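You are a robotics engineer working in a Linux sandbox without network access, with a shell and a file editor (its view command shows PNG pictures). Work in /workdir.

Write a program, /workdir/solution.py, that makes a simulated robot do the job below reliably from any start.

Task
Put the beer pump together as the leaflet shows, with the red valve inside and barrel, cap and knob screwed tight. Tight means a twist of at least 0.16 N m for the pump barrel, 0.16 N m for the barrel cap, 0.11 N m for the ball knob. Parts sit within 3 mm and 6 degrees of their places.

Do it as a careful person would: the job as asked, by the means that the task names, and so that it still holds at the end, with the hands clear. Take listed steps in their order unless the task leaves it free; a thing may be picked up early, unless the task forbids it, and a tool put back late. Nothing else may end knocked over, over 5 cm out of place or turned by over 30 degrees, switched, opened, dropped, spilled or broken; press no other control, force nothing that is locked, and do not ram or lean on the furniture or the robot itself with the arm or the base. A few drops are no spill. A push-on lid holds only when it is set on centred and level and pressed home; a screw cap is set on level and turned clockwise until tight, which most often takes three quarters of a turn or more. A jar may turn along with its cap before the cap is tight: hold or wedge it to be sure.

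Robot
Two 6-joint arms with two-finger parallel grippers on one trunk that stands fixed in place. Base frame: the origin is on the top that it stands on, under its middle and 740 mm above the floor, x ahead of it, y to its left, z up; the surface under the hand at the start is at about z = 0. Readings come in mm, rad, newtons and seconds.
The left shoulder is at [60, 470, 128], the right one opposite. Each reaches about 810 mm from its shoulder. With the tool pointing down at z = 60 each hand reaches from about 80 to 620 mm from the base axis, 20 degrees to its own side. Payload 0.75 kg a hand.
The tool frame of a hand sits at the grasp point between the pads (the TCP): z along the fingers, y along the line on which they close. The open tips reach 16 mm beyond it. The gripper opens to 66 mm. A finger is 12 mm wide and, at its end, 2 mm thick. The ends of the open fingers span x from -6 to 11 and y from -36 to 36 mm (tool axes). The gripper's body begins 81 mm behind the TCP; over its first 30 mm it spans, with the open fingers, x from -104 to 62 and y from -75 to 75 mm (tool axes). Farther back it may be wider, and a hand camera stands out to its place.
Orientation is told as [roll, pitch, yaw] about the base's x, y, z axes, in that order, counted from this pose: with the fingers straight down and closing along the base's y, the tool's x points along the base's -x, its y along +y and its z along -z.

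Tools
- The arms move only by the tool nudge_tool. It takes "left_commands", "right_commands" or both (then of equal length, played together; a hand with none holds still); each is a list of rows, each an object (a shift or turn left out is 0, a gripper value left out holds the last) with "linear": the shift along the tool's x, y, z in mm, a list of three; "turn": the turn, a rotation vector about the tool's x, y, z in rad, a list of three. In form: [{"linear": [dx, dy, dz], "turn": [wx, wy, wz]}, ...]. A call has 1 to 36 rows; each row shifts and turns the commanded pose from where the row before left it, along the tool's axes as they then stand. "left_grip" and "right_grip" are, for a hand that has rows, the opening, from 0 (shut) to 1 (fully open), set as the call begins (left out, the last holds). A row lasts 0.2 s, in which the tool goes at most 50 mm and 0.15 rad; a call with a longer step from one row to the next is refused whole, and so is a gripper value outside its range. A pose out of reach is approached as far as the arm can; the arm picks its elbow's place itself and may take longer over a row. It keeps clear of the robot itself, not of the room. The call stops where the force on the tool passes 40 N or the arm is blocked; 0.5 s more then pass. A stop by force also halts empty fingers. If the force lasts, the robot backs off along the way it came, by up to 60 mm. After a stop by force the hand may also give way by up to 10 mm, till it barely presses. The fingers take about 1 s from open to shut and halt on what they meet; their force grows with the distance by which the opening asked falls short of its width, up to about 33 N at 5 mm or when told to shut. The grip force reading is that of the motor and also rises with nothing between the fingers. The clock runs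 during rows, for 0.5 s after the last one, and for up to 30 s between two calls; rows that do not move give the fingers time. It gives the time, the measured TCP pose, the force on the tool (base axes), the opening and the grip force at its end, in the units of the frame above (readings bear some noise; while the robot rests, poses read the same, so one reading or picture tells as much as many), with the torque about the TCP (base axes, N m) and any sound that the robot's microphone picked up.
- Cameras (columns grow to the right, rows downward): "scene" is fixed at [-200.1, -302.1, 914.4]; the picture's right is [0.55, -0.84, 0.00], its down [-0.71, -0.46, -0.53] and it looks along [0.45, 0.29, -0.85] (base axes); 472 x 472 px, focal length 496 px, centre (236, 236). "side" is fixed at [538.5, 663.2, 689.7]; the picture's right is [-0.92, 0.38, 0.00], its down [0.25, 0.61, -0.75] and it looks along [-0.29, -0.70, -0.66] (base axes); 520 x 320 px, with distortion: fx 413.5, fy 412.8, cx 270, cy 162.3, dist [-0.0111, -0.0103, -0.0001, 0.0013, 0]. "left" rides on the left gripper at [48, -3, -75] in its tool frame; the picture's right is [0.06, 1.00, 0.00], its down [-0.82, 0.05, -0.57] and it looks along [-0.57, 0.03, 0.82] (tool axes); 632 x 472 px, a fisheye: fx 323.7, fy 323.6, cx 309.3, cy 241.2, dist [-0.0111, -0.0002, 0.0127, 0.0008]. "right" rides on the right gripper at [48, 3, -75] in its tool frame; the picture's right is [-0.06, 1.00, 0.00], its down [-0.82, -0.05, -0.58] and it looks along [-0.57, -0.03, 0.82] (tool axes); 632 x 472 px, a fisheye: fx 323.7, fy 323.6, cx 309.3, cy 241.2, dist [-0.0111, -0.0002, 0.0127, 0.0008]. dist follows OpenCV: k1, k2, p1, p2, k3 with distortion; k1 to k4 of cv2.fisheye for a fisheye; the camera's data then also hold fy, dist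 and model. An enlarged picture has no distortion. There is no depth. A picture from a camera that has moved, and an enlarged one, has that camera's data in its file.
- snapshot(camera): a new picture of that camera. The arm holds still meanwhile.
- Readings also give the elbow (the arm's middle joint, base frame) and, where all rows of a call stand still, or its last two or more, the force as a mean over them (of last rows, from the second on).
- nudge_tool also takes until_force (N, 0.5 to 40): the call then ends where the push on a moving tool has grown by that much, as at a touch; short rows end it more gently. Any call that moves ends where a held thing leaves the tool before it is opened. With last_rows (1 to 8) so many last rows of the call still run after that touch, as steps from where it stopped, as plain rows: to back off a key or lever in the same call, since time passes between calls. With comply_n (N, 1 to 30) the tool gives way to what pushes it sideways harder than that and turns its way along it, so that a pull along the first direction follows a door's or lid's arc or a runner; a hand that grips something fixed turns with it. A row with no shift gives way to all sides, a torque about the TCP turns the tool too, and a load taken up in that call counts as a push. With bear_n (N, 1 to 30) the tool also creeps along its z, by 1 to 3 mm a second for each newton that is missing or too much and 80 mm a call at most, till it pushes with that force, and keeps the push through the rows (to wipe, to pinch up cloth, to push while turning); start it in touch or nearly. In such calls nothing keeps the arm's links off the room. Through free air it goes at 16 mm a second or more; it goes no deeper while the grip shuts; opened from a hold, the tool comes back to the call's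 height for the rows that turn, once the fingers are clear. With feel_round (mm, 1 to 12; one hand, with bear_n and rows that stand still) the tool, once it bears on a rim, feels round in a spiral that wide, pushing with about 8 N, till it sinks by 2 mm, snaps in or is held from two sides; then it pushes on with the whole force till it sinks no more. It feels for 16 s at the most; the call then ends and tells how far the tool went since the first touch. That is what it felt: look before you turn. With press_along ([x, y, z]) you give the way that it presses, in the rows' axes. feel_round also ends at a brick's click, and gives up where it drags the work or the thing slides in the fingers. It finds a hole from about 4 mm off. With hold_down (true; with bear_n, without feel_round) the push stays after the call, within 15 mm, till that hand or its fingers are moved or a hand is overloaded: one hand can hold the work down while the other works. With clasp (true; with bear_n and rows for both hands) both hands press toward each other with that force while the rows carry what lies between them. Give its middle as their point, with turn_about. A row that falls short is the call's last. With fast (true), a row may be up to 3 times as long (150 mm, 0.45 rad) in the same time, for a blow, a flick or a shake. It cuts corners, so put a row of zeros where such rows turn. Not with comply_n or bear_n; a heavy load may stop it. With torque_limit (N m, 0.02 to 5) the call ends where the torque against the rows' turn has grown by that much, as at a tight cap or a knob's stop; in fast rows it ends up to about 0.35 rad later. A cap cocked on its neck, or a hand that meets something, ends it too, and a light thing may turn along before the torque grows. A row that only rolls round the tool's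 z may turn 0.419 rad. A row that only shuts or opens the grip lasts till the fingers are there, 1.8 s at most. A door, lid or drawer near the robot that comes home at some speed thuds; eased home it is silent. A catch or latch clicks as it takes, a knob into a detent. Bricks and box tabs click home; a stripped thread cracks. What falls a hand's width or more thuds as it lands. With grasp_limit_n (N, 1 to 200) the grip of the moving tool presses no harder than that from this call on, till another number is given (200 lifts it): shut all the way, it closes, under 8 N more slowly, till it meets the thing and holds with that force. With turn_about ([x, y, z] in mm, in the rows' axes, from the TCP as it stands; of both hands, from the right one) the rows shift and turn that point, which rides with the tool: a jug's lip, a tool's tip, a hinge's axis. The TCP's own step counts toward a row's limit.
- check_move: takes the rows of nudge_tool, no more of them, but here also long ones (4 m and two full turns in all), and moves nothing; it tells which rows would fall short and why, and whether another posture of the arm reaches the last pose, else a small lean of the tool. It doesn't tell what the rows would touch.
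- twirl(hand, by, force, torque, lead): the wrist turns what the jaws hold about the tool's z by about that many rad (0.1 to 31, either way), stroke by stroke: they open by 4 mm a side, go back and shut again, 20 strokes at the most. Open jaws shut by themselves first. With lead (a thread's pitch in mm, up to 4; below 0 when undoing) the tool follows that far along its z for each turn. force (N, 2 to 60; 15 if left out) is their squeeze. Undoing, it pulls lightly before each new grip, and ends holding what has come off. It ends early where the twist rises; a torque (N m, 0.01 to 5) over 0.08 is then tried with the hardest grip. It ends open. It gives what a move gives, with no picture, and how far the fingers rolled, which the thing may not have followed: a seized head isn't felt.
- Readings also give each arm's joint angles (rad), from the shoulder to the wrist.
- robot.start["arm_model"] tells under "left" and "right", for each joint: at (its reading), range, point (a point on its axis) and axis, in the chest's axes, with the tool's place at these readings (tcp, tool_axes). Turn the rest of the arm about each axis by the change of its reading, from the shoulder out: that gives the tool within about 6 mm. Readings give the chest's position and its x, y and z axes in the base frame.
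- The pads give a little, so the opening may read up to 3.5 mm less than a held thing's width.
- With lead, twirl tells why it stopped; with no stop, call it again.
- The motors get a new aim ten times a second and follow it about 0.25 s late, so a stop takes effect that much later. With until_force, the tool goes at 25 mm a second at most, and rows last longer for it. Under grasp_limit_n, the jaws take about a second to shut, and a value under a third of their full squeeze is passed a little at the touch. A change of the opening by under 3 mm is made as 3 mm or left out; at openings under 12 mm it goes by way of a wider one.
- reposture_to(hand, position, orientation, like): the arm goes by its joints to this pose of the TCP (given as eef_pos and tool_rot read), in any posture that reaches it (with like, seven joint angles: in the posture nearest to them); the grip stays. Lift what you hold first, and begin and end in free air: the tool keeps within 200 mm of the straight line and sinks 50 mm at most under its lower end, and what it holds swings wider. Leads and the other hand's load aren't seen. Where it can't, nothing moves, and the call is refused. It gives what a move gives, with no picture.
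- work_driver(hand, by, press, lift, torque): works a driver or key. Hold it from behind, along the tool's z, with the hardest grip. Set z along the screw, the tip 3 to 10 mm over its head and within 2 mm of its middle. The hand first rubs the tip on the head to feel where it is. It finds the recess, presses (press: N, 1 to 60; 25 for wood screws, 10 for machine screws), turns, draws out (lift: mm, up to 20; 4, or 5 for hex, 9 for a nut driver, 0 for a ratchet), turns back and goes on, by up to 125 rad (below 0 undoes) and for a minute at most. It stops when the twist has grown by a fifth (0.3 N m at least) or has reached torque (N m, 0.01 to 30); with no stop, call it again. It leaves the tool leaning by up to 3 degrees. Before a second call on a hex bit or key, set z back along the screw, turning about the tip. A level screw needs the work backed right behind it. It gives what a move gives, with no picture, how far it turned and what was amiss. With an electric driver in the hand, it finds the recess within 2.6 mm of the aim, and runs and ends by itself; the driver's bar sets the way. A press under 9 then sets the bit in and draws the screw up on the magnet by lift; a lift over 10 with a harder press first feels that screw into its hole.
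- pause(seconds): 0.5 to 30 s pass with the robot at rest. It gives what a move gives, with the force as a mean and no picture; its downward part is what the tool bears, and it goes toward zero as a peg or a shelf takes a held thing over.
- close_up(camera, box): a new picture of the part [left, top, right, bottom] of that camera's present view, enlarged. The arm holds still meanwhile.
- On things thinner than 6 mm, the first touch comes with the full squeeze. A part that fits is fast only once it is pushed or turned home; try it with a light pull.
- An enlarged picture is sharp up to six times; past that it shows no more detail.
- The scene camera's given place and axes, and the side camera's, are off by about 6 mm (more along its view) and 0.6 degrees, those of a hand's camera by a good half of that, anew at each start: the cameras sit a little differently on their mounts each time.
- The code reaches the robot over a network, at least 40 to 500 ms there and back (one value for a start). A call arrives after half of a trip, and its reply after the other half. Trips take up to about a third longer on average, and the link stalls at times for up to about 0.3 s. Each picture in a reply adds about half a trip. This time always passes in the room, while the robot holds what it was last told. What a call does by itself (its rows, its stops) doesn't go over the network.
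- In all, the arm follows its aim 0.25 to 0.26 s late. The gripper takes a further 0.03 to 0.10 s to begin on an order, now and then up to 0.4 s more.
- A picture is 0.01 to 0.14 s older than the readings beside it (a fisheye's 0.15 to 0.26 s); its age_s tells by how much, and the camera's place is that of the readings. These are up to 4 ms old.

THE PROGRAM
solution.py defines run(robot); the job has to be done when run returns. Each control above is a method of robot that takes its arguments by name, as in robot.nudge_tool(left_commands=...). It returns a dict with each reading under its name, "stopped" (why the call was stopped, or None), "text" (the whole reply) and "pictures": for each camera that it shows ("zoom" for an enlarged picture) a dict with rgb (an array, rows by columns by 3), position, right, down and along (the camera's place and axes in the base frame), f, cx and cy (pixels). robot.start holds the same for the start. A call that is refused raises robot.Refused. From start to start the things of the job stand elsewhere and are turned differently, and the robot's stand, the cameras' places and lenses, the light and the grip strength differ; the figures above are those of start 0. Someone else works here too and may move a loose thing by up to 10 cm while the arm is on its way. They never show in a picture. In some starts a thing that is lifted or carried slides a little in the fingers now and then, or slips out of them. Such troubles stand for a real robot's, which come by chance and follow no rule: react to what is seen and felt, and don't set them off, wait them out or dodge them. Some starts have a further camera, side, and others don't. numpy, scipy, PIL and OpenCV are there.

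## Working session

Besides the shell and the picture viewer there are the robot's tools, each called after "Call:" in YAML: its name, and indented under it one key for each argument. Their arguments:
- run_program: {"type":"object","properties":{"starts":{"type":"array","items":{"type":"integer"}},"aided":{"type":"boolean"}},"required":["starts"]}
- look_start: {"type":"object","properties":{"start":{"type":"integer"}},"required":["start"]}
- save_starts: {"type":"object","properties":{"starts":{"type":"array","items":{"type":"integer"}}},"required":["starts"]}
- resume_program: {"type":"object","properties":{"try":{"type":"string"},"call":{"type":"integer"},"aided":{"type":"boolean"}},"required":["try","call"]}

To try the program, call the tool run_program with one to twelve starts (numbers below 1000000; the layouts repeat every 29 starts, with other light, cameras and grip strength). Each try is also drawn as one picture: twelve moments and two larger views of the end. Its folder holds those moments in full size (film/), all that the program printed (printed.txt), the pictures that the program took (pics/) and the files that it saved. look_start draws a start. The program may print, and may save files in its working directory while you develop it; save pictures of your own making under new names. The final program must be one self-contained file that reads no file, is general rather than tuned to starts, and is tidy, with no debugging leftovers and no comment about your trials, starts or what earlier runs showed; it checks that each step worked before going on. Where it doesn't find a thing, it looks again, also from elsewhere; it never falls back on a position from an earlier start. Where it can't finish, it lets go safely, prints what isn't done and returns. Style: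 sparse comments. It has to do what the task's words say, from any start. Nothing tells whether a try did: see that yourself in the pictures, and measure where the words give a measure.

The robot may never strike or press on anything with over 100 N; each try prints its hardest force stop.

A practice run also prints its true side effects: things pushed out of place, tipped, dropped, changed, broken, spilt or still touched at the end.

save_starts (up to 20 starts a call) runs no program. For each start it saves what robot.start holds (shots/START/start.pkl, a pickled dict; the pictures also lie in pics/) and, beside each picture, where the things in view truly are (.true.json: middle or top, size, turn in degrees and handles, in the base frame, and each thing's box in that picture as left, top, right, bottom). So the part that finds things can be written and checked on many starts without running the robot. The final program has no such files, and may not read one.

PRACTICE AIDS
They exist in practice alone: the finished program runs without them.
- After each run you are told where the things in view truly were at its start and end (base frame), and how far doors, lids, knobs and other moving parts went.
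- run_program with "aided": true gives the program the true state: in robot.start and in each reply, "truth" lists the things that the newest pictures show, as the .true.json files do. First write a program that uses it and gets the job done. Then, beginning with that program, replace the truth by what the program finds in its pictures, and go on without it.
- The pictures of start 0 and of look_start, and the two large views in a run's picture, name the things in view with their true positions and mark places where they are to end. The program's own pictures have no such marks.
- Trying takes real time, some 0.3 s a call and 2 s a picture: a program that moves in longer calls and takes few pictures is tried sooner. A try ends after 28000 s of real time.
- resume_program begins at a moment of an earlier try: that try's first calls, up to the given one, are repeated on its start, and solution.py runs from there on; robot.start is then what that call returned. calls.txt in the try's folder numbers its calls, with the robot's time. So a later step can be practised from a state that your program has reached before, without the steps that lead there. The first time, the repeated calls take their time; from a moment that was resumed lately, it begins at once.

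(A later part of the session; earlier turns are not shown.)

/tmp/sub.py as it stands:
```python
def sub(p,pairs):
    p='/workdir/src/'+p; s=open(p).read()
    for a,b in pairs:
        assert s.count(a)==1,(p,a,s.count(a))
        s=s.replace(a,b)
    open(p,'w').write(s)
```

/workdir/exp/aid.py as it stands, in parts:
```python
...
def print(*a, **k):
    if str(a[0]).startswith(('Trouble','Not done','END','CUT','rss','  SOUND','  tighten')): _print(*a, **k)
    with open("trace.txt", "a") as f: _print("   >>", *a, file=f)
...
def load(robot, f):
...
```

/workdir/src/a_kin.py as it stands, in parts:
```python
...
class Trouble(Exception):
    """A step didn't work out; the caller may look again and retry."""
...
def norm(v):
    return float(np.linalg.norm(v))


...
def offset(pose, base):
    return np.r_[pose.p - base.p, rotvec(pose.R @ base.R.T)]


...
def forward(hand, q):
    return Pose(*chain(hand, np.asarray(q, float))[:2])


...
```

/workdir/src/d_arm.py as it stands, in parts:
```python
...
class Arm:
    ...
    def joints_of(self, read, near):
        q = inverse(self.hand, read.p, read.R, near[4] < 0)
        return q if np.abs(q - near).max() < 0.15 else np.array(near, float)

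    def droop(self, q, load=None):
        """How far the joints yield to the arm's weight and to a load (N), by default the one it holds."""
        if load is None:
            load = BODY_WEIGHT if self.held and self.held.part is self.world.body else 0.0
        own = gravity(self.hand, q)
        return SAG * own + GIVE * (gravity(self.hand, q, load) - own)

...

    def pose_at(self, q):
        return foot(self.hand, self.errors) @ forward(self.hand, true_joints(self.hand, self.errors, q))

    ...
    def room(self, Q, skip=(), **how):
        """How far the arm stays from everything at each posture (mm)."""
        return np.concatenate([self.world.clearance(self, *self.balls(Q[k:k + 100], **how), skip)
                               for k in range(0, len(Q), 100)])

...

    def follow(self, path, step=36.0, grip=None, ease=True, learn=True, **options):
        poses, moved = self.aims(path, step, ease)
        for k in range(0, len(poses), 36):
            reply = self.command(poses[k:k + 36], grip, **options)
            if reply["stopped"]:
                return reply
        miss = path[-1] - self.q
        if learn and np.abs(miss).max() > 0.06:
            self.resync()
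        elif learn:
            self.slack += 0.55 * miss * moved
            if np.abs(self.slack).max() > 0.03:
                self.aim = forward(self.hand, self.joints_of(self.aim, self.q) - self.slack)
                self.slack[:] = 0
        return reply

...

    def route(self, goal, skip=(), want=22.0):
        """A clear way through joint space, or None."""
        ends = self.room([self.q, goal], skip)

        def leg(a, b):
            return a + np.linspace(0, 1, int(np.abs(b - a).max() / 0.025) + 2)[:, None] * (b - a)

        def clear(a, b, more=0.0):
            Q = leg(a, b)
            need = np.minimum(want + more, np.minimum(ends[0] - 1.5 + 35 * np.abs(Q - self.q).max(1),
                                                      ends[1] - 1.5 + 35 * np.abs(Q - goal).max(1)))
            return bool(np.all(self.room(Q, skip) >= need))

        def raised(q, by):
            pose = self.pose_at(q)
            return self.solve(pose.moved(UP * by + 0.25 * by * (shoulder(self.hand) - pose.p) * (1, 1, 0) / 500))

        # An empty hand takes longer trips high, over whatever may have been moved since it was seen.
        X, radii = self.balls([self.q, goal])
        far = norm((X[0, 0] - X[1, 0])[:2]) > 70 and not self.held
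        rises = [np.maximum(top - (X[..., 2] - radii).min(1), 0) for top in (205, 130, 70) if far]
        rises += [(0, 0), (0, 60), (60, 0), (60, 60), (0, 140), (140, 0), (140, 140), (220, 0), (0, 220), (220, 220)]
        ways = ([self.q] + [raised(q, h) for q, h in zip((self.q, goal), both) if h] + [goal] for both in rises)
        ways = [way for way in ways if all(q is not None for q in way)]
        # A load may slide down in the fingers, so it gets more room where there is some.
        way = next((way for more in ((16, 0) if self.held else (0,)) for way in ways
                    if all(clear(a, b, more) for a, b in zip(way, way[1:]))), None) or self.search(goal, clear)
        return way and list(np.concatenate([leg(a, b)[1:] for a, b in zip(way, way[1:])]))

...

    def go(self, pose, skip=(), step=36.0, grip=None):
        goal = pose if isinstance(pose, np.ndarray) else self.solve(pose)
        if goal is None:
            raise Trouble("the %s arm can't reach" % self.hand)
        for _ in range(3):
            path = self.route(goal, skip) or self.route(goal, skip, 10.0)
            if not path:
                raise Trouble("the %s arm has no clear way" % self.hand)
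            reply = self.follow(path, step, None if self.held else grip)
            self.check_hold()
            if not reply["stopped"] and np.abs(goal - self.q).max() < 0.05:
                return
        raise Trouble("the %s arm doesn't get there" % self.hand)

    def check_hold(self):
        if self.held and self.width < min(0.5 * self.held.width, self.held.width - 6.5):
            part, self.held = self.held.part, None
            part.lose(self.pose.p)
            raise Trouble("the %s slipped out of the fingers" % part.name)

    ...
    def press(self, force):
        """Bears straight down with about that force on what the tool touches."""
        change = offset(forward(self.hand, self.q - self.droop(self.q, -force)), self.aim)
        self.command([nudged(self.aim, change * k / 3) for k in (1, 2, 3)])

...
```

```bash
cd /workdir && sed -n 195,260p runs/033_start13/trace.txt | cut -c1-220; cat runs/036_start13/printed.txt | cut -c1-250
```

```text
154 nudge right=2 t=402.4 | r p [ 304.7 -281.7   51.2] z [-19.6 -20.6] F [0.9 0.6 1.6] tw -0.02 q6 -0.12 w 60.0
155 nudge right=4 t=404.0 | r p [ 292.6 -293.1   24.6] z [-19.8 -20.7] F [-0.3  1.2  2.1] tw 0.05 q6 -0.11 w 60.0
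156 pause seconds=0.7 t=405.4 | r p [ 292.4 -293.3   24.1] z [-19.8 -20.7] F [0.8 0.5 1.7] tw 0.03 q6 -0.11 w 60.0
157 nudge right=1 t=406.4 | r p [ 291.2 -294.2   21. ] z [-19.8 -20.5] F [0.4 0.4 0.8] tw 0.09 q6 -0.11 w 60.0
158 pause seconds=0.7 t=407.8 | r p [ 290.9 -294.3   20.9] z [-19.8 -20.5] F [1.7 0.7 0.8] tw 0.03 q6 -0.11 w 60.0
159 nudge right=1 right_grip=0.0 t=409.2 | r p [ 290.8 -293.9   20.7] z [-19.7 -20.4] F [1.7 1.1 1.9] tw 0.01 q6 -0.11 w 35.9
160 pause seconds=0.7 t=410.6 | r p [ 290.8 -294.    20.6] z [-19.7 -20.4] F [2.  1.1 2.6] tw 0.04 q6 -0.11 w 35.9
   >> close right pump barrel width 35.9 [-0.18 -0.38  1.73]
161 nudge right=6 t=412.5 | r p [ 289.8 -294.5   57.9] z [-20.1 -20.6] F [-0.5 -0.9 -5.1] tw -0.03 q6 -0.13 w 35.9
162 nudge right=24 t=418.2 | r p [260.4  -2.4 115.9] z [-35.5  35.7] F [-3.9 -4.5 -0.3] tw -0.04 q6 -2.04 w 35.9
163 pause seconds=0.7 t=419.7 | r p [260.7  -1.8 115.4] z [-35.5  35.8] F [-2.9 -3.7 -0.4] tw -0.02 q6 -2.04 w 35.9
164 close camera=right box=[188, 0, 427, 447] t=None pic 42
   >> held pump barrel ['0.96', '0.96', '0.97', '0.39', '0.35', '0.35', '0.33', '0.85', '0.52', '0.45', '0.41'] [ 1.24  0.02 -0.88] [-0.    0.01  0.  ]
165 nudge right=5 t=422.9 | r p [259.9   1.8  79.7] z [-35.9  35.8] F [ 1.6  0.3 -0.2] tw -0.06 q6 -2.11 w 35.9
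166 pause seconds=0.7 t=424.4 | r p [259.7   1.8  79.1] z [-35.8  35.8] F [1.2 0.6 0.5] tw -0.01 q6 -2.11 w 35.9
167 nudge right=3 t=425.7 | r p [260.    1.8  77.4] z [-35.9  35.8] F [1.6 1.9 2.6] tw 0.00 q6 -2.12 w 35.9
168 pause seconds=0.7 t=427.1 | r p [260.1   1.8  77.4] z [-35.8  35.9] F [0.9 1.2 2.3] tw -0.05 q6 -2.12 w 35.9
   >> place pump barrel [0.54 1.16 1.46]
169 nudge right=3 t=428.5 | r p [260.    2.1  77.2] z [-35.8  36. ] F [1.8 2.3 2.4] tw -0.19 q6 -2.12 w 35.9
170 nudge right=1 right_grip=0.909 t=429.6 | r p [260.1   1.5  75.3] z [-35.6  36. ] F [2.8 2.8 0.2] tw -0.04 q6 -2.12 w 59.9
171 pause seconds=0.7 t=431.0 | r p [260.    1.4  75.2] z [-35.5  36. ] F [ 2.4  2.4 -0.4] tw -0.07 q6 -2.12 w 59.9
172 nudge right=6 t=433.0 | r p [296.  -36.9  97.5] z [-36.1  35.5] F [-1.1 -0.1 -2.2] tw 0.06 q6 -2.10 w 59.9
173 nudge right=21 right_grip=1.0 t=438.1 | r p [ 151.3 -350.2  303. ] z [10.1 14.1] F [1.4 0.8 3.3] tw 0.03 q6 -0.02 w 65.9
174 nudge left=14 left_grip=0.894 t=441.8 | l p [263.5   1.5 163.6] z [-0.3 -0.3] F [ 0.6 -1.2  2.3] tw 0.02 q6 -0.11 w 58.5
175 pause seconds=0.7 t=443.2 | l p [263.1   1.4 163.1] z [-0.3 -0.2] F [ 0.8 -1.1  1.8] tw 0.00 q6 -0.11 w 58.5
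176 close camera=left box=[213, 63, 379, 244] t=None pic 43
   >> inspect pump barrel 0.66 1.00 [0.37 1.26 0.23]
177 nudge left=2 t=445.1 | l p [262.5   1.8 138.5] z [-0.2  0.1] F [ 1.5 -3.   1.6] tw -0.04 q6 -0.10 w 58.5
178 nudge left=4 t=446.6 | l p [262.5   0.9 113.7] z [-0.  -0.3] F [ 0.1 -0.6  1.9] tw 0.00 q6 -0.10 w 58.5
179 pause seconds=0.7 t=448.1 | l p [262.2   1.3 112. ] z [-0.  -0.2] F [ 0.7 -1.4  1.8] tw -0.01 q6 -0.10 w 58.5
180 nudge left=1 t=449.0 | l p [262.3   1.6 108.7] z [ 0.  -0.1] F [ 1.2 -1.1  1.8] tw 0.07 q6 -0.11 w 58.5
181 pause seconds=0.7 t=450.4 | l p [262.1   1.7 108.3] z [-0. -0.] F [ 0.7 -0.8  1.5] tw 0.02 q6 -0.11 w 58.5
182 nudge left=1 t=451.4 | l p [260.    3.  107.6] z [-0.6  0.5] F [-1.1  1.   1.1] tw 0.04 q6 -0.11 w 58.5
183 pause seconds=0.7 t=452.8 | l p [259.8   3.1 107.4] z [-0.6  0.4] F [-0.7  1.6  0.8] tw 0.04 q6 -0.11 w 58.5
184 nudge left=1 t=453.8 | l p [260.8   1.1 106.9] z [-0.3 -0.1] F [-0.4  0.2  1.6] tw -0.01 q6 -0.11 w 58.5
185 pause seconds=0.7 t=455.2 | l p [260.8   1.2 106.6] z [-0.3 -0.1] F [-0.2  0.5  1. ] tw -0.02 q6 -0.11 w 58.5
186 nudge left=1 left_grip=0.0 t=456.6 | l p [261.6   1.5 106.1] z [-0.  0.] F [0.2 0.3 2.5] tw 0.03 q6 -0.11 w 37.4
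187 pause seconds=0.7 t=458.0 | l p [261.5   1.5 106.1] z [-0.  0.] F [ 0.9 -0.6  3. ] tw -0.03 q6 -0.11 w 37.4
   >> close left pump barrel width 37.4 [-0.12  0.25  1.93]
188 nudge left=6 t=459.9 | l p [260.8   3.2 136.8] z [-0.5  1.1] F [ 0.4 -0.3 -4.5] tw -0.04 q6 -0.11 w 37.4
189 nudge left=29 t=466.6 | l p [147.7 205.3 220.4] z [-0.  -0.1] F [0.7 0.1 1. ] tw -0.03 q6 2.74 w 37.4
190 pause seconds=0.7 t=468.1 | l p [147.6 205.6 219.8] z [-0.  0.] F [ 1.  -0.   0.6] tw -0.07 q6 2.74 w 37.4
191 close camera=left box=[169, 70, 430, 373] t=None pic 44
   >> held pump barrel ['0.72', '0.65', '0.72', '0.64', '0.43', '0.29', '0.26', '0.48', '0.40', '0.22', '0.38'] [-0.59  0.19  0.01] [ 0.01 -0.    0.  ]
192 nudge left=3 t=471.2 | l p [169.7 142.  219.4] z [ 0.2 -0.5] F [-2.3  3.6 -3.1] tw 0.05 q6 2.74 w 37.4
193 pause seconds=0.7 t=472.7 | l p [170.3 141.2 219.9] z [ 0.1 -0.8] F [-1.8  3.9 -3.6] tw 0.05 q6 2.74 w 37.4
194 close camera=left box=[195, 22, 411, 349] t=None pic 45
   >> held pump barrel ['0.68', '0.73', '0.74', '0.65', '0.40', '0.37', '0.30', '0.37', '0.40', '0.25', '0.40'] [0.06 0.07 0.15] [-0. -0. -0.]
   >> line up 0.96 0.60 [-0.75 -0.14  0.09]
195 nudge left=3 t=476.0 | l p [170.1 140.2 208.2] z [ 0.1 -0.9] F [ 1.  -1.2  0.9] tw -0.01 q6 2.74 w 37.4
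196 pause seconds=0.7 t=477.4 | l p [170.  140.3 207.9] z [ 0.1 -0.8] F [ 0.1 -0.7  0.7] tw 0.02 q6 2.74 w 37.4
197 nudge left=1 t=478.4 | l p [169.2 140.  206.3] z [ 0.  -0.9] F [ 1.1 -1.   0.6] tw 0.03 q6 2.74 w 37.4
198 pause seconds=0.7 t=479.9 | l p [168.8 140.  205.9] z [ 0.  -0.8] F [ 0.7 -0.6  0.6] tw -0.01 q6 2.74 w 37.4
199 nudge left=1 t=480.8 | l p [168.3 142.1 204.9] z [-0.3 -0.1] F [-1.   0.5 -1. ] tw 0.07 q6 2.73 w 37.4
200 pause seconds=0.7 t=482.2 | l p [168.3 142.2 204.7] z [-0.3 -0.1] F [ 0.1  0.1 -0.1] tw 0.04 q6 2.73 w 37.4
201 nudge left=1 t=483.2 | l p [169.2 140.2 204.5] z [ 0.  -0.6] F [ 0.8 -0.1 -1. ] tw -0.03 q6 2.73 w 37.4
202 pause seconds=0.7 t=484.6 | l p [169.1 140.2 204.3] z [ 0.  -0.6] F [ 0.3 -0.1 -0.6] tw -0.01 q6 2.73 w 37.4
203 nudge left=1 t=485.6 | l p [168.9 141.  204.6] z [-0.1 -0.3] F [ 0.7  0.  -4.4] tw -0.06 q6 2.74 w 37.4
204 pause seconds=0.7 t=487.0 | l p [169.  140.8 205. ] z [-0.1 -0.4] F [-0.2 -0.4 -4.2] tw -0.04 q6 2.74 w 37.4
205 nudge left=4 t=488.6 | l p [169.5 139.2 195.2] z [-0.1 -0.6] F [-0.3 -0.6  1.1] tw -0.03 q6 2.74 w 37.4
206 pause seconds=0.7 t=490.0 | l p [169.5 139.4 194.9] z [-0.1 -0.6] F [-0.  -0.6  0.4] tw 0.00 q6 2.74 w 37.4
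   >>   lower 16 16.6 [ 0.3  -1.39]
207 nudge left=1 t=491.0 | l p [169.3 140.2 194. ] z [-0.2 -0.4] F [ 0.1 -1.9 -0.2] tw -0.02 q6 2.74 w 37.4
208 pause seconds=0.7 t=492.4 | l p [169.3 140.4 193.7] z [-0.2 -0.3] F [ 0.5 -2.  -0. ] tw -0.05 q6 2.74 w 37.4
209 nudge left=4 t=493.9 | l p [169.8 140.6 186.2] z [-0.1 -0.6] F [-0.3 -0.6  0.1] tw -0.02 q6 2.74 w 37.4
210 pause seconds=0.7 t=495.4 | l p [169.8 140.7 185.8] z [-0.1 -0.6] F [-0.1 -0.3  0.6] tw 0.00 q6 2.74 w 37.4
{'plunger': (59.0, 182.0), 'knob': (-178.0, 282.0), 'body': (-69.0, 42.0)}
depth 19 width 33.2 z 305.44425279990486 true depth 19.24425279990487
  push 14 mean 0.143 rolled 0.34 Fz 12.7 -0.1 grip 22.9 22.7 dz -0.6 -0.0 {'plunger': (45.0, 182.0), 'knob': (165.0, 282.0), 'body': (-69.0, 42.0)}
    z 304.6 width 33.1 [161.39 137.4 ]
  push 22 mean 0.167 rolled 0.33 Fz 18.2 -0.4 grip 22.6 23.0 dz -1.3 -0.0 {'plunger': (30.0, 182.0), 'knob': (148.0, 282.0), 'body': (-70.0, 42.0)}
    z 303.1 width 33.1 [162.36 136.61]
  push 30 mean 0.181 rolled 0.33 Fz 26.9 1.1 grip 22.9 22.9 dz -0.6 -0.0 {'plunger': (15.0, 182.0), 'knob': (129.0, 281.0), 'body': (-70.0, 42.0)}
    z 301.9 width 33.2 [162.85 136.23]
  helper 7 mean 0.174 rolled 0.34 Fz 24.7 7.0 grip 23.2 23.2 dz -0.3 -0.7 {'plunger': (-2.0, 182.0), 'knob': (110.0, 281.0), 'body': (-70.0, 42.0)}
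depth 21 width 32.9 z 307.1221296690742 true depth 20.922129669074195
  push 14 mean 0.146 rolled 0.34 Fz 12.9 -0.6 grip 23.0 23.2 dz -0.1 -0.0 {'plunger': (-22.0, 182.0), 'knob': (90.0, 282.0), 'body': (-70.0, 42.0)}
    z 306.4 width 32.9 [160.68 136.79]
  push 22 mean 0.177 rolled 0.33 Fz 17.3 -1.1 grip 23.0 23.0 dz -0.8 -0.0 {'plunger': (-39.0, 182.0), 'knob': (72.0, 281.0), 'body': (-70.0, 42.0)}
    z 305.4 width 33.1 [161.16 136.39]
  push 30 mean 0.185 rolled 0.34 Fz 22.4 -1.3 grip 22.5 23.4 dz -0.9 -0.0 {'plunger': (-58.0, 182.0), 'knob': (54.0, 281.0), 'body': (-70.0, 42.0)}
    z 302.2 width 33.2 [162.03 135.71]
  helper 7 mean 0.184 rolled 0.34 Fz 23.7 7.4 grip 22.5 23.1 dz -0.2 -0.4 {'plunger': (-75.0, 182.0), 'knob': (33.0, 281.0), 'body': (-71.0, 42.0)}
depth 23 width 27.0 z 312.9044374864556 true depth 26.704437486455618
  push 14 mean 0.162 rolled 0.34 Fz 13.2 -1.3 grip 23.1 22.6 dz -0.0 -0.5 {'plunger': (-95.0, 182.0), 'knob': (14.0, 282.0), 'body': (-71.0, 42.0)}
    z 312.8 width 26.8 [159.89 136.27]
  push 22 mean 0.156 rolled 0.33 Fz 21.0 -2.4 grip 23.0 23.3 dz 0.1 0.1 {'plunger': (-114.0, 182.0), 'knob': (-5.0, 281.0), 'body': (-71.0, 42.0)}
    z 312.7 width 26.8 [160.08 136.17]
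  push 30 mean 0.204 rolled 0.33 Fz 33.4 -0.5 grip 22.4 22.9 dz -0.1 -0.0 {'plunger': (-133.0, 182.0), 'knob': (-24.0, 281.0), 'body': (-71.0, 42.0)}
    z 312.6 width 26.8 [160.38 135.77]
  helper 7 mean 0.205 rolled 0.34 Fz 30.5 6.6 grip 22.8 22.9 dz -0.1 -0.4 {'plunger': (-153.0, 182.0), 'knob': (-44.0, 281.0), 'body': (-71.0, 42.0)}
```

```bash
cd /workdir && cat src/a_kin.py; cat exp/e17.py
```

```text
"""Assembles the beer pump: valve, barrel, plunger, cap and knob, in the leaflet's order."""
import copy
from collections import namedtuple
from functools import cached_property

import cv2
import numpy as np
from scipy.optimize import least_squares
from scipy.spatial import ConvexHull
from scipy.spatial.distance import cdist
from scipy.spatial.transform import Rotation


class Trouble(Exception):
    """A step didn't work out; the caller may look again and retry."""


# ---------------------------------------------------------------- geometry

UP = np.array([0.0, 0.0, 1.0])
DOWNWARD = np.diag([-1.0, 1.0, -1.0])
ALL_ROUND = np.arange(24) * np.pi / 12


def vec(*a):
    return np.array(a, float)


def norm(v):
    return float(np.linalg.norm(v))


def unit(v):
    v = np.asarray(v, float)
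    return v / (np.linalg.norm(v, axis=-1, keepdims=True) + 1e-12)


def rot(v):
    return cv2.Rodrigues(np.asarray(v, float))[0]


def rotvec(R):
    return Rotation.from_matrix(R).as_rotvec()


def heading(a):
    return vec(np.cos(a), np.sin(a), 0.0)


def bearing(v):
    return float(np.arctan2(v[1], v[0]))


def wrap(a):
    return (a + np.pi) % (2 * np.pi) - np.pi


def angle(a, b):
    return float(np.arccos(np.clip(unit(a) @ unit(b), -1, 1)))


def swing(a, b):
    """The smallest rotation that takes direction a to direction b."""
    a, b = unit(a), unit(b)
    c = np.cross(a, b)
    if norm(c) < 1e-9 and a @ b < 0:
        return rot(np.pi * unit(np.cross(a, vec(1, 0, 0) if abs(a[2]) > 0.5 else UP)))
    return rot(unit(c) * np.arctan2(norm(c), a @ b))


class Pose:
    def __init__(self, p=(0, 0, 0), R=None):
        self.p = np.array(p, float)
        self.R = np.eye(3) if R is None else np.array(R, float)

    def __matmul__(self, o):
        return Pose(self.p + self.R @ o.p, self.R @ o.R)

    def __call__(self, x):
        return np.asarray(x, float) @ self.R.T + self.p

    def inv(self):
        return Pose(-self.R.T @ self.p, self.R.T)

    def moved(self, d):
        return Pose(self.p + d, self.R)

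    def at(self, height):
        return self.p + height * self.R[:, 2]

    @property
    def z(self):
        return self.R[:, 2]


def nudged(pose, d):
    return Pose(pose.p + d[:3], rot(d[3:]) @ pose.R)


def offset(pose, base):
    return np.r_[pose.p - base.p, rotvec(pose.R @ base.R.T)]


def spun(pose, turns):
    return [Pose(pose.p, pose.R @ rot(UP * a)) for a in turns]


def segment_distance(X, a, b):
    t = np.clip((X - a) @ (b - a) / ((b - a) @ (b - a)), 0, 1)
    return np.linalg.norm(X - a - t[..., None] * (b - a), axis=-1)


def tool_axes(yaw, lean=0.0):
    """Fingers down, the camera looking toward yaw; lean tips the fingers toward yaw as well."""
    return rot(UP * yaw) @ rot([0, -lean, 0]) @ DOWNWARD


# ---------------------------------------------------------------- an arm's joints

SIDE = {"left": 1.0, "right": -1.0}
UPPER, FORE, HAND, CRANK = 305.85, 300.0, 199.7, 0.1958
Q_LOW = vec(-3.05, -1.81, 0.04, -3.05, 0.25, -3.05)
Q_HIGH = vec(3.05, 1.22, 3.10, 3.05, 2.19, 3.05)


def shoulder(hand):
    return vec(60.0, 470.0 * SIDE[hand], 128.0)


def about(axis, a):
    R = np.zeros(np.shape(a) + (3, 3))
    i, j = (axis + 1) % 3, (axis + 2) % 3
    R[..., axis, axis] = 1
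    R[..., i, i] = R[..., j, j] = np.cos(a)
    R[..., j, i] = np.sin(a)
    R[..., i, j] = -np.sin(a)
    return R


def chain(hand, q):
    """For one posture or many: the tool's place and axes, the elbow, the wrist and the joints' axes."""
    s = -SIDE[hand]
    R0 = about(2, s * q[..., 0])
    elbow = shoulder(hand) + UPPER * (R0 @ about(1, q[..., 1] + CRANK))[..., 2]
    R1 = R0 @ about(1, q[..., 1] + q[..., 2]) @ about(2, s * q[..., 3])
    wrist = elbow + FORE * R1[..., 2]
    R = R1 @ about(1, q[..., 4]) @ about(2, s * q[..., 5])
    axes = np.stack([s * R0[..., 2], R0[..., 1], R0[..., 1], s * R1[..., 2], R1[..., 1], s * R[..., 2]], -2)
    return wrist + HAND * R[..., 2], R, elbow, wrist, axes


def forward(hand, q):
    return Pose(*chain(hand, np.asarray(q, float))[:2])


def gravity(hand, q, load=0.0):
    """Roughly the torque about each joint (N m) of the arm's weight and of a load on the TCP (N)."""
    p, R, elbow, wrist, axes = chain(hand, q)
    masses = ((1.0, elbow, 2), (0.9, wrist, 3), (0.7, p + R @ vec(-15, 0, -100), 6), (load / 9.81, p, 6))
    origins = np.stack([p * 0 + shoulder(hand)] * 2 + [elbow] + [wrist] * 3, -2)
    return sum(-9.81e-3 * m * np.cross(axes, x[..., None, :] - origins)[..., 2] * (np.arange(6) < n)
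               for m, x, n in masses)


def inverse(hand, p, R, flipped=False):
    """The elbow-up posture for one pose or many; NaN where the arm is too short."""
    s, f = -SIDE[hand], -1 if flipped else 1
    x, y, z = np.moveaxis(p - HAND * R[..., 2] - shoulder(hand), -1, 0)
    d = np.sqrt(x * x + y * y + z * z)
    d = np.where((d > 100) & (d < UPPER + FORE - 0.2), d, np.nan)
    head, dip = np.arctan2(y, x), np.arctan2(np.hypot(x, y), z)
    a = dip - np.arccos((UPPER ** 2 + d * d - FORE ** 2) / (2 * UPPER * d))
    b = dip + np.arccos((FORE ** 2 + d * d - UPPER ** 2) / (2 * FORE * d))
    M = about(1, -b) @ about(2, -head) @ R
    return np.stack([s * head, a - CRANK, b - a + CRANK, s * np.arctan2(f * M[..., 1, 2], f * M[..., 0, 2]),
                     f * np.arccos(np.clip(M[..., 2, 2], -1, 1)), s * np.arctan2(f * M[..., 2, 1], -f * M[..., 2, 0])], -1)


def leeway(q):
    """How far a posture is from the joints' limits and from a stretched elbow (rad)."""
    return np.nan_to_num(np.minimum(np.minimum(q - Q_LOW, Q_HIGH - q).min(-1), (q[..., 2] - 0.33) / 2), nan=-1.0)
def yaws(w):
    r = w.call("snapshot", camera="scene"); T = r.get("truth") or []
    T = T["things"] if isinstance(T, dict) else T
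    return {t["name"].split()[-1]: (t["yaw"], t["centre"][2]) for t in T if t["name"] in ("ball knob", "pump plunger", "beer pump body")}
def plateau(w, tag, n=16, step=0.025):
    a = w.top; t = []; q0 = a.rolled; z0 = (a.pose.p[2], w.helper.pose.p[2])
    for k in range(n): a.roll(step, step); t.append(a.twist)
    r = w.last
    _print(tag, "mean %.3f" % np.mean(t[2:]), "rolled %.2f" % (a.rolled - q0), "Fz", r[a.hand + "_ft_force"][2], r[w.helper.hand + "_ft_force"][2], "grip", r[a.hand + "_gripper_force"], r[w.helper.hand + "_gripper_force"],
           "dz %.1f %.1f" % (a.pose.p[2] - z0[0], w.helper.pose.p[2] - z0[1]), yaws(w))
def rewind(w):
    w.regrip(w.knob, -0.5)
def stops(w, push, rate):
    a = w.top
    for lim in (0.1, 0.125, 0.15, 0.18, 0.22):
        if a.rolled > STROKE - 0.8: rewind(w)
        a.press(push); a.roll(0.006, 0.006); t0 = a.twist; q0 = a.rolled
        s = a.roll(0.6, rate, torque_limit=lim)
        _print("  push", push, "rate", rate, "limit", lim, "start %.2f" % t0, "stopped", s, "rolled %.2f" % (a.rolled - q0), "twist %.2f" % a.twist)
        if not s: break
def run(robot):
    w = load(robot, "/workdir/runs/033_start13/ck_knob_on.pkl"); a, h = w.top, w.helper
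    a.resync(); _print(yaws(w))
    for push in (3, 8, 14):
        a.press(push); plateau(w, "held push %d" % push)
    rewind(w)
    for push, rate in ((3, 0.03), (12, 0.03), (12, 0.2)): stops(w, push, rate)
    rewind(w)
    g = h.steadies; h.grip(30)
    for push in (3, 8, 14):
        a.press(push); plateau(w, "free push %d" % push)
    rewind(w)
    stops(w, 12, 0.03)
    a.press(0); a.grip(57); plateau(w, "air")
    for lim in (0.02, 0.04, 0.06):
        a.resync(); a.roll(-0.8, 0.2); a.press(0); q0 = a.rolled
        _print("air limit", lim, a.roll(0.8, 0.03, torque_limit=lim), a.rolled - q0)
```

```bash
cd /workdir && sed -n 260,310p runs/033_start13/trace.txt | cut -c1-220; ls runs/033_start13 | head -30; ls runs/033_start13/film
```

```text
210 pause seconds=0.7 t=495.4 | l p [169.8 140.7 185.8] z [-0.1 -0.6] F [-0.1 -0.3  0.6] tw 0.00 q6 2.74 w 37.4
   >>   lower 6.5 7.5 [ 0.61 -0.05]
211 nudge left=3 t=496.7 | l p [169.9 140.1 184.4] z [-0.1 -0.6] F [1.8 1.  9.2] tw -0.10 q6 2.74 w 37.4
212 pause seconds=0.7 t=498.1 | l p [169.9 140.1 184.4] z [-0.1 -0.6] F [1.  0.8 9.3] tw -0.01 q6 2.74 w 37.4
   >>   lower 2.5 6.1 [ 0.7  -0.77]
213 pause seconds=0.5 t=499.4 | l p [169.9 140.1 184.4] z [-0.1 -0.6] F [1.2 0.8 8.9] tw -0.06 q6 2.74 w 37.4
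   >> == ck barrel_on call 213 pics 45 cpu 145
214 nudge right=19 right_grip=0.576 t=504.2 | r p [190.5  54.9  59.5] z [-21.   43.1] F [ 0.9 -0.2  2.2] tw -0.01 q6 -2.03 w 37.8
215 nudge right=2 t=505.4 | r p [197.3  66.9  53.9] z [-19.8  44. ] F [ -1.4 -16.2   9.5] tw -0.05 q6 -2.05 w 36.9
216 nudge right=4 t=506.9 | r p [202.7  88.9  38.4] z [-18.3  44.6] F [ 1.8 -4.5  2.7] tw 0.02 q6 -2.03 w 38.6
217 pause seconds=0.7 t=508.4 | r p [202.5  89.3  38.1] z [-18.3  44.6] F [ 1.5 -4.4  2.2] tw 0.01 q6 -2.03 w 38.6
218 nudge right=1 t=509.3 | r p [202.1  89.2  37. ] z [-18.5  44.6] F [ 4.3 -1.   2.9] tw 0.01 q6 -2.05 w 39.1
219 pause seconds=0.7 t=510.7 | r p [201.9  89.3  36.9] z [-18.5  44.6] F [ 5.  -1.   3.5] tw 0.01 q6 -2.05 w 39.1
220 nudge right=1 t=511.7 | r p [201.6  89.2  36.7] z [-18.6  44.6] F [ 4.9 -2.5  5. ] tw 0.11 q6 -2.04 w 39.5
221 pause seconds=0.7 t=513.2 | r p [201.5  89.2  36.4] z [-18.6  44.5] F [ 5.2 -1.8  4.1] tw 0.10 q6 -2.04 w 39.3
222 nudge right=1 t=514.1 | r p [201.4  89.6  36.1] z [-18.6  44.5] F [ 7.5 -0.3  2.9] tw -0.01 q6 -2.04 w 39.3
223 pause seconds=0.7 t=515.5 | r p [201.1  89.7  36. ] z [-18.6  44.6] F [ 7.7 -0.4  3.3] tw 0.01 q6 -2.05 w 39.3
224 nudge right=1 t=516.5 | r p [196.3  90.1  34.9] z [-19.1  44.4] F [9.  1.6 1.7] tw 0.09 q6 -2.06 w 39.3
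225 pause seconds=0.7 t=517.9 | r p [196.   90.1  34.7] z [-19.1  44.4] F [8.3 1.7 2.6] tw 0.14 q6 -2.06 w 39.5
226 nudge right=1 t=518.9 | r p [178.4  92.1  32.6] z [-20.5  43.3] F [ 4.9 -1.7 -1.8] tw 0.01 q6 -2.03 w 39.1
227 pause seconds=0.7 t=520.3 | r p [178.4  92.2  32.7] z [-20.5  43.3] F [ 4.4 -1.6 -2.1] tw 0.03 q6 -2.03 w 39.0
228 nudge right=1 t=521.2 | r p [177.9  93.6  34.5] z [-20.6  43.6] F [ 1.4  0.7 -1.3] tw -0.03 q6 -2.05 w 38.4
229 pause seconds=0.7 t=522.7 | r p [177.8  93.7  34.7] z [-20.6  43.6] F [ 2.1  0.4 -1.9] tw 0.01 q6 -2.05 w 38.4
230 nudge right=1 right_grip=0.0 t=524.0 | r p [181.1  93.9  35.6] z [-20.3  43.9] F [ 3.1  1.9 -0.5] tw -0.15 q6 -2.05 w 16.5
231 pause seconds=0.7 t=525.4 | r p [181.   93.9  35.6] z [-20.3  43.9] F [3.1 2.4 0. ] tw -0.16 q6 -2.05 w 16.5
   >> close right pump body width 16.5 [-4.16  7.65  5.36]
232 nudge left=3 t=526.8 | l p [165.  138.5 183.8] z [-0.4 -1. ] F [-0.5  0.2 11.6] tw -0.00 q6 2.74 w 37.4
233 nudge torque_limit=0.2 left=35 t=534.5 | l p [164.3 138.8 181.1] z [-0.6 -0.7] F [ 0.6 -1.5  8.6] tw 0.08 q6 -2.79 w 37.4
234 pause seconds=0.7 t=536.0 | l p [164.3 138.8 181.1] z [-0.6 -0.7] F [ 0.  -1.9  9.6] tw 0.05 q6 -2.79 w 37.4
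   >>   stroke 5.5 rise 2.9 twist 0.05 False [-4.58 -1.4 ]
235 nudge left=3 t=537.3 | l p [164.4 138.7 181.1] z [-0.4 -0.8] F [ 0.4 -1.4  8.1] tw -0.08 q6 -2.79 w 37.4
236 pause seconds=0.7 t=538.8 | l p [164.4 138.7 181.1] z [-0.4 -0.8] F [ 0.2 -1.8  8.5] tw -0.04 q6 -2.79 w 37.4
237 nudge left=1 left_grip=0.894 t=539.9 | l p [163.2 139.2 179.6] z [-0.9 -0.8] F [ 0.3 -0.9  2.5] tw 0.04 q6 -2.79 w 58.5
238 pause seconds=0.7 t=541.4 | l p [163.2 139.4 179.3] z [-0.9 -0.8] F [-0.2 -0.3  1.4] tw 0.03 q6 -2.79 w 58.5
239 nudge left=14 t=544.9 | l p [163.  139.5 176.9] z [-0.9 -0.3] F [ 0.6 -0.6  0.1] tw -0.05 q6 2.79 w 58.5
240 pause seconds=0.7 t=546.3 | l p [163.  139.6 176.9] z [-1.1 -0.3] F [-0.2  0.9  0.2] tw -0.03 q6 2.79 w 58.5
241 nudge left=1 t=547.3 | l p [169.8 141.7 182.5] z [-0.1  0.3] F [-1.7  2.9 -2.2] tw 0.07 q6 2.79 w 58.5
242 pause seconds=0.7 t=548.7 | l p [170.8 141.8 183.2] z [0.2 0.4] F [-1.5  3.3 -2.1] tw 0.05 q6 2.79 w 58.5
243 nudge left=1 t=549.7 | l p [170.1 140.4 184.2] z [-0.2  0.2] F [-1.7  3.5 -2.1] tw 0.03 q6 2.78 w 58.5
244 pause seconds=0.7 t=551.1 | l p [170.1 140.2 184.4] z [-0.1  0.1] F [-1.3  3.8 -2. ] tw -0.01 q6 2.79 w 58.5
245 nudge left=1 t=552.0 | l p [170.1 140.  184.5] z [-0.1  0.1] F [ 0.   0.1 -0.5] tw -0.02 q6 2.79 w 58.5
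246 pause seconds=0.7 t=553.4 | l p [170.1 140.  184.5] z [-0.1  0.1] F [ 0.2  0.  -0.3] tw -0.02 q6 2.78 w 58.5
247 nudge left=1 t=554.4 | l p [168.2 140.2 184.2] z [-0.7  0.1] F [-0.1  0.2 -1.2] tw 0.05 q6 2.78 w 58.5
248 pause seconds=0.7 t=555.8 | l p [168.2 140.2 184.3] z [-0.7  0.1] F [-0.3  0.4 -0.6] tw 0.05 q6 2.78 w 58.5
249 nudge left=1 left_grip=0.0 t=557.2 | l p [164.5 139.4 184.6] z [-1.1  0.1] F [-1.1 -0.  -0.1] tw 0.04 q6 2.78 w 36.5
250 pause seconds=0.7 t=558.6 | l p [164.5 139.4 184.6] z [-1.1  0.1] F [-2.2  0.7 -0. ] tw 0.05 q6 2.78 w 36.5
251 nudge left=3 t=559.9 | l p [163.5 139.4 184.3] z [-1.   0.3] F [-2.1  1.9  8.9] tw -0.00 q6 2.78 w 36.5
252 nudge torque_limit=0.2 left=35 t=567.7 | l p [162.5 138.7 181.8] z [-1.1  1. ] F [-1.3 -1.3  5.2] tw 0.09 q6 -2.79 w 36.5
253 pause seconds=0.7 t=569.1 | l p [162.3 138.7 181.7] z [-1.1  1. ] F [-1.5 -1.6  7.6] tw 0.05 q6 -2.80 w 36.3
   >>   stroke 11.1 rise 0.7 twist 0.05 False [-6.59 -1.52]
254 nudge left=3 t=570.5 | l p [162.1 138.7 181.7] z [-1.1  1. ] F [-2.8  2.   1.8] tw 0.02 q6 -2.79 w 36.3
calls.txt
ck_barrel.pkl
ck_barrel_on.pkl
ck_cap.pkl
ck_cap_on.pkl
ck_knob.pkl
ck_knob_on.pkl
ck_plunger.pkl
ck_stand.pkl
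ck_valve.pkl
film
film.png
moves.pkl
ov001.jpg
ov002.jpg
ov003.jpg
ov004.jpg
ov005.jpg
ov006.jpg
ov007.jpg
ov008.jpg
ov009.jpg
ov010.jpg
ov011.jpg
ov012.jpg
ov013.jpg
ov014.jpg
ov015.jpg
ov016.jpg
ov017.jpg
00_0s.png
01_49s.png
02_104s.png
03_159s.png
04_247s.png
05_348s.png
06_476s.png
07_669s.png
08_919s.png
09_1083s.png
10_1268s.png
11_1459s.png
```

```bash
cd /workdir && cat > /tmp/m.py <<'E'
import pickle, numpy as np
np.set_printoptions(precision=3, suppress=True, linewidth=200)
M = pickle.load(open('runs/033_start13/moves.pkl','rb'))
for n, name, arms in M:
    if n in (172,173,174,175,213,214,215,216,217,218,219,220,226,227):
        h,q,a,s,_ = arms[1]
        print(n, name[:5], 'q', q, 'aim-q', a-q, 'slack', s)
E
python /tmp/m.py; grep -n "^21[345]\b\|^ *21[345]" runs/033_start13/calls.txt | cut -c1-600
```

```text
172 nudge q [ 0.72   0.6    1.506  1.055  1.397 -2.099] aim-q [ 0.111  0.011  0.015  0.067 -0.123 -0.024] slack [0. 0. 0. 0. 0. 0.]
173 nudge q [ 0.925 -0.84   2.002 -0.042  1.673 -0.02 ] aim-q [0. 0. 0. 0. 0. 0.] slack [-0.    -0.008  0.002  0.001 -0.004 -0.   ]
174 nudge q [ 0.924 -0.842  2.006 -0.042  1.672 -0.021] aim-q [ 0.049 -0.015  0.003 -0.028 -0.006  0.049] slack [ 0.024 -0.008  0.007 -0.014 -0.005  0.023]
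175 pause q [ 0.924 -0.842  2.006 -0.042  1.671 -0.021] aim-q [ 0.049 -0.015  0.003 -0.028 -0.006  0.048] slack [ 0.024 -0.008  0.007 -0.014 -0.005  0.023]
213 pause q [ 0.924 -0.844  2.012 -0.042  1.669 -0.022] aim-q [ 0.049 -0.012 -0.003 -0.029 -0.003  0.049] slack [ 0.024 -0.008  0.007 -0.014 -0.005  0.023]
214 nudge q [ 1.085  0.509  1.765  1.37   0.758 -2.026] aim-q [0. 0. 0. 0. 0. 0.] slack [ 0.024 -0.008  0.007 -0.014 -0.005  0.023]
215 nudge q [ 1.09   0.548  1.725  1.399  0.737 -2.049] aim-q [ 0.    -0.047  0.029 -0.028  0.009  0.018] slack [ 0.011 -0.002 -0.002 -0.007 -0.007  0.01 ]
216 nudge q [ 1.11   0.624  1.642  1.42   0.696 -2.031] aim-q [-0.005 -0.074  0.049 -0.023  0.026 -0.014] slack [ 0.01   0.008 -0.01  -0.005 -0.009  0.01 ]
217 pause q [ 1.11   0.626  1.641  1.42   0.696 -2.031] aim-q [ 0.029 -0.01  -0.017 -0.004 -0.003  0.002] slack [ 0.018  0.006 -0.006 -0.006 -0.004  0.003]
218 nudge q [ 1.11   0.629  1.64   1.422  0.699 -2.046] aim-q [ 0.029 -0.013 -0.017 -0.007 -0.006  0.017] slack [ 0.018  0.006 -0.006 -0.006 -0.004  0.003]
219 pause q [ 1.11   0.629  1.642  1.427  0.7   -2.05 ] aim-q [ 0.042 -0.005 -0.007 -0.007  0.002  0.001] slack [ 0.028  0.008 -0.004 -0.005 -0.002  0.002]
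220 nudge q [ 1.111  0.629  1.641  1.424  0.7   -2.044] aim-q [ 0.041 -0.005 -0.007 -0.004  0.002 -0.005] slack [ 0.028  0.008 -0.004 -0.005 -0.002  0.002]
226 nudge q [ 1.15   0.632  1.644  1.408  0.7   -2.029] aim-q [-0.007 -0.015 -0.001  0.013  0.006 -0.013] slack [ 0.015 -0.     0.002 -0.005  0.001  0.004]
227 pause q [ 1.15   0.633  1.643  1.409  0.701 -2.031] aim-q [-0.002 -0.032 -0.015  0.007  0.005 -0.006] slack [ 0.003 -0.001  0.002  0.003  0.001 -0.005]
213:213 499.4 s pause
214:214 504.2 s nudge_tool
215:215 505.4 s nudge_tool
```

```bash
cd /workdir && cp -r src old/src_033 && cat > /tmp/p1.py <<'E'
import sys; sys.path.insert(0,'/tmp')
from sub import sub
sub('d_arm.py', [
('''    def pose_at(self, q):''', '''    def rebase(self):
        """Takes what has been learnt about the joints' slack as an offset of the aim, which holds farther away."""
        self.aim = forward(self.hand, self.joints_of(self.aim, self.q) - self.slack)
        self.slack[:] = 0

    def pose_at(self, q):'''),
('''ease=True, learn=True, **options):''', '''ease=True, learn=0.55, **options):'''),
('''            self.slack += 0.55 * miss * moved
            if np.abs(self.slack).max() > 0.03:
                self.aim = forward(self.hand, self.joints_of(self.aim, self.q) - self.slack)
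                self.slack[:] = 0
''', '''            self.slack += learn * miss * moved
            if np.abs(self.slack).max() > 0.03:
                self.rebase()
'''),
('''        for _ in range(3):
            path = self.route(goal, skip) or self.route(goal, skip, 10.0)
            if not path:
                raise Trouble("the %s arm has no clear way" % self.hand)
            reply = self.follow(path, step, None if self.held else grip)
            self.check_hold()
            if not reply["stopped"] and np.abs(goal - self.q).max() < 0.05:
                return
''', '''        for tolerance in np.maximum((0, 6, 9, 15), within):
            path = self.route(goal) or self.route(goal, 10.0)
            if not path:
                raise Trouble("the %s arm has no clear way" % self.hand)
            self.rebase()
            reply = self.follow(path, 36.0, None if self.held else grip, learn=0.85)
            self.check_hold()
            miss = offset(self.pose, self.pose_at(goal))
            print("go", self.hand, miss[:3], "%.3f" % norm(miss[3:]))  #dbg
            if not reply["stopped"] and max(norm(miss[:3]), 120 * norm(miss[3:])) < tolerance:
                return
'''),
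('''    def go(self, pose, skip=(), step=36.0, grip=None):''', '''    def go(self, pose, grip=None, within=4.5):'''),
('''    def route(self, goal, skip=(), want=22.0):''', '''    def route(self, goal, want=22.0):'''),
('''        ends = self.room([self.q, goal], skip)''', '''        ends = self.room([self.q, goal])'''),
('''np.all(self.room(Q, skip) >= need)''', '''np.all(self.room(Q) >= need)'''),
('''        change = offset(forward(self.hand, self.q - self.droop(self.q, -force)), self.aim)
''', '''        q = np.r_[(self.q - self.droop(self.q, -force))[:5], self.joints_of(self.aim, self.q)[5]]
        change = offset(forward(self.hand, q), self.aim)
'''),
])
E
python /tmp/p1.py; grep -n "\.go(\|route(\|learn=" src/*.py
```

```text
src/d_arm.py:163:    def follow(self, path, step=36.0, grip=None, ease=True, learn=0.55, **options):
src/d_arm.py:206:    def route(self, goal, want=22.0):
src/d_arm.py:264:            path = self.route(goal) or self.route(goal, 10.0)
src/d_arm.py:268:            reply = self.follow(path, 36.0, None if self.held else grip, learn=0.85)
src/e_world.py:91:            arm.go(Pose([150, 350 * SIDE[arm.hand], 300], tool_axes(-0.9 * SIDE[arm.hand], 0.3)), grip=OPENING)
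src/f_senses.py:97:                arm.go(tour(Q, arm.q, 1)[0])
src/f_senses.py:147:                if arm.route(q):
src/f_senses.py:149:                    arm.go(q, grip=OPENING)
src/f_senses.py:192:                    if arm.route(q):
src/f_senses.py:193:                        arm.go(q, grip=OPENING)
src/g_handling.py:111:        arm.go(grip.backed(tool), grip=grip.opening)
src/g_handling.py:130:        arm.go(take.tool.moved(LIFT * UP))
src/g_handling.py:135:        arm.line(tool.moved(-0.8 * UP), 3, learn=False)
src/h_pump.py:198:            arm.line(tool, 4, learn=False, **touch)
src/h_pump.py:212:            arm.go(beside)
src/h_pump.py:214:        arm.go(self.over(part).moved(height))
src/h_pump.py:245:            self.helper.go(take.grip.backed(take.tool), grip=take.grip.opening)
src/h_pump.py:325:        for q in [q for q in tour(Q, self.helper.q, 5) if self.helper.route(q)][:3] if len(Q) else ():
src/h_pump.py:326:            self.helper.go(q)
src/h_pump.py:347:            arm.go(take.grip.backed(take.tool), grip=take.grip.opening)
src/h_pump.py:355:        self.top.line(self.top.pose.moved(max(part.seat.entry + 18 - self.rise(part), 0) * UP), 8, learn=False)
```

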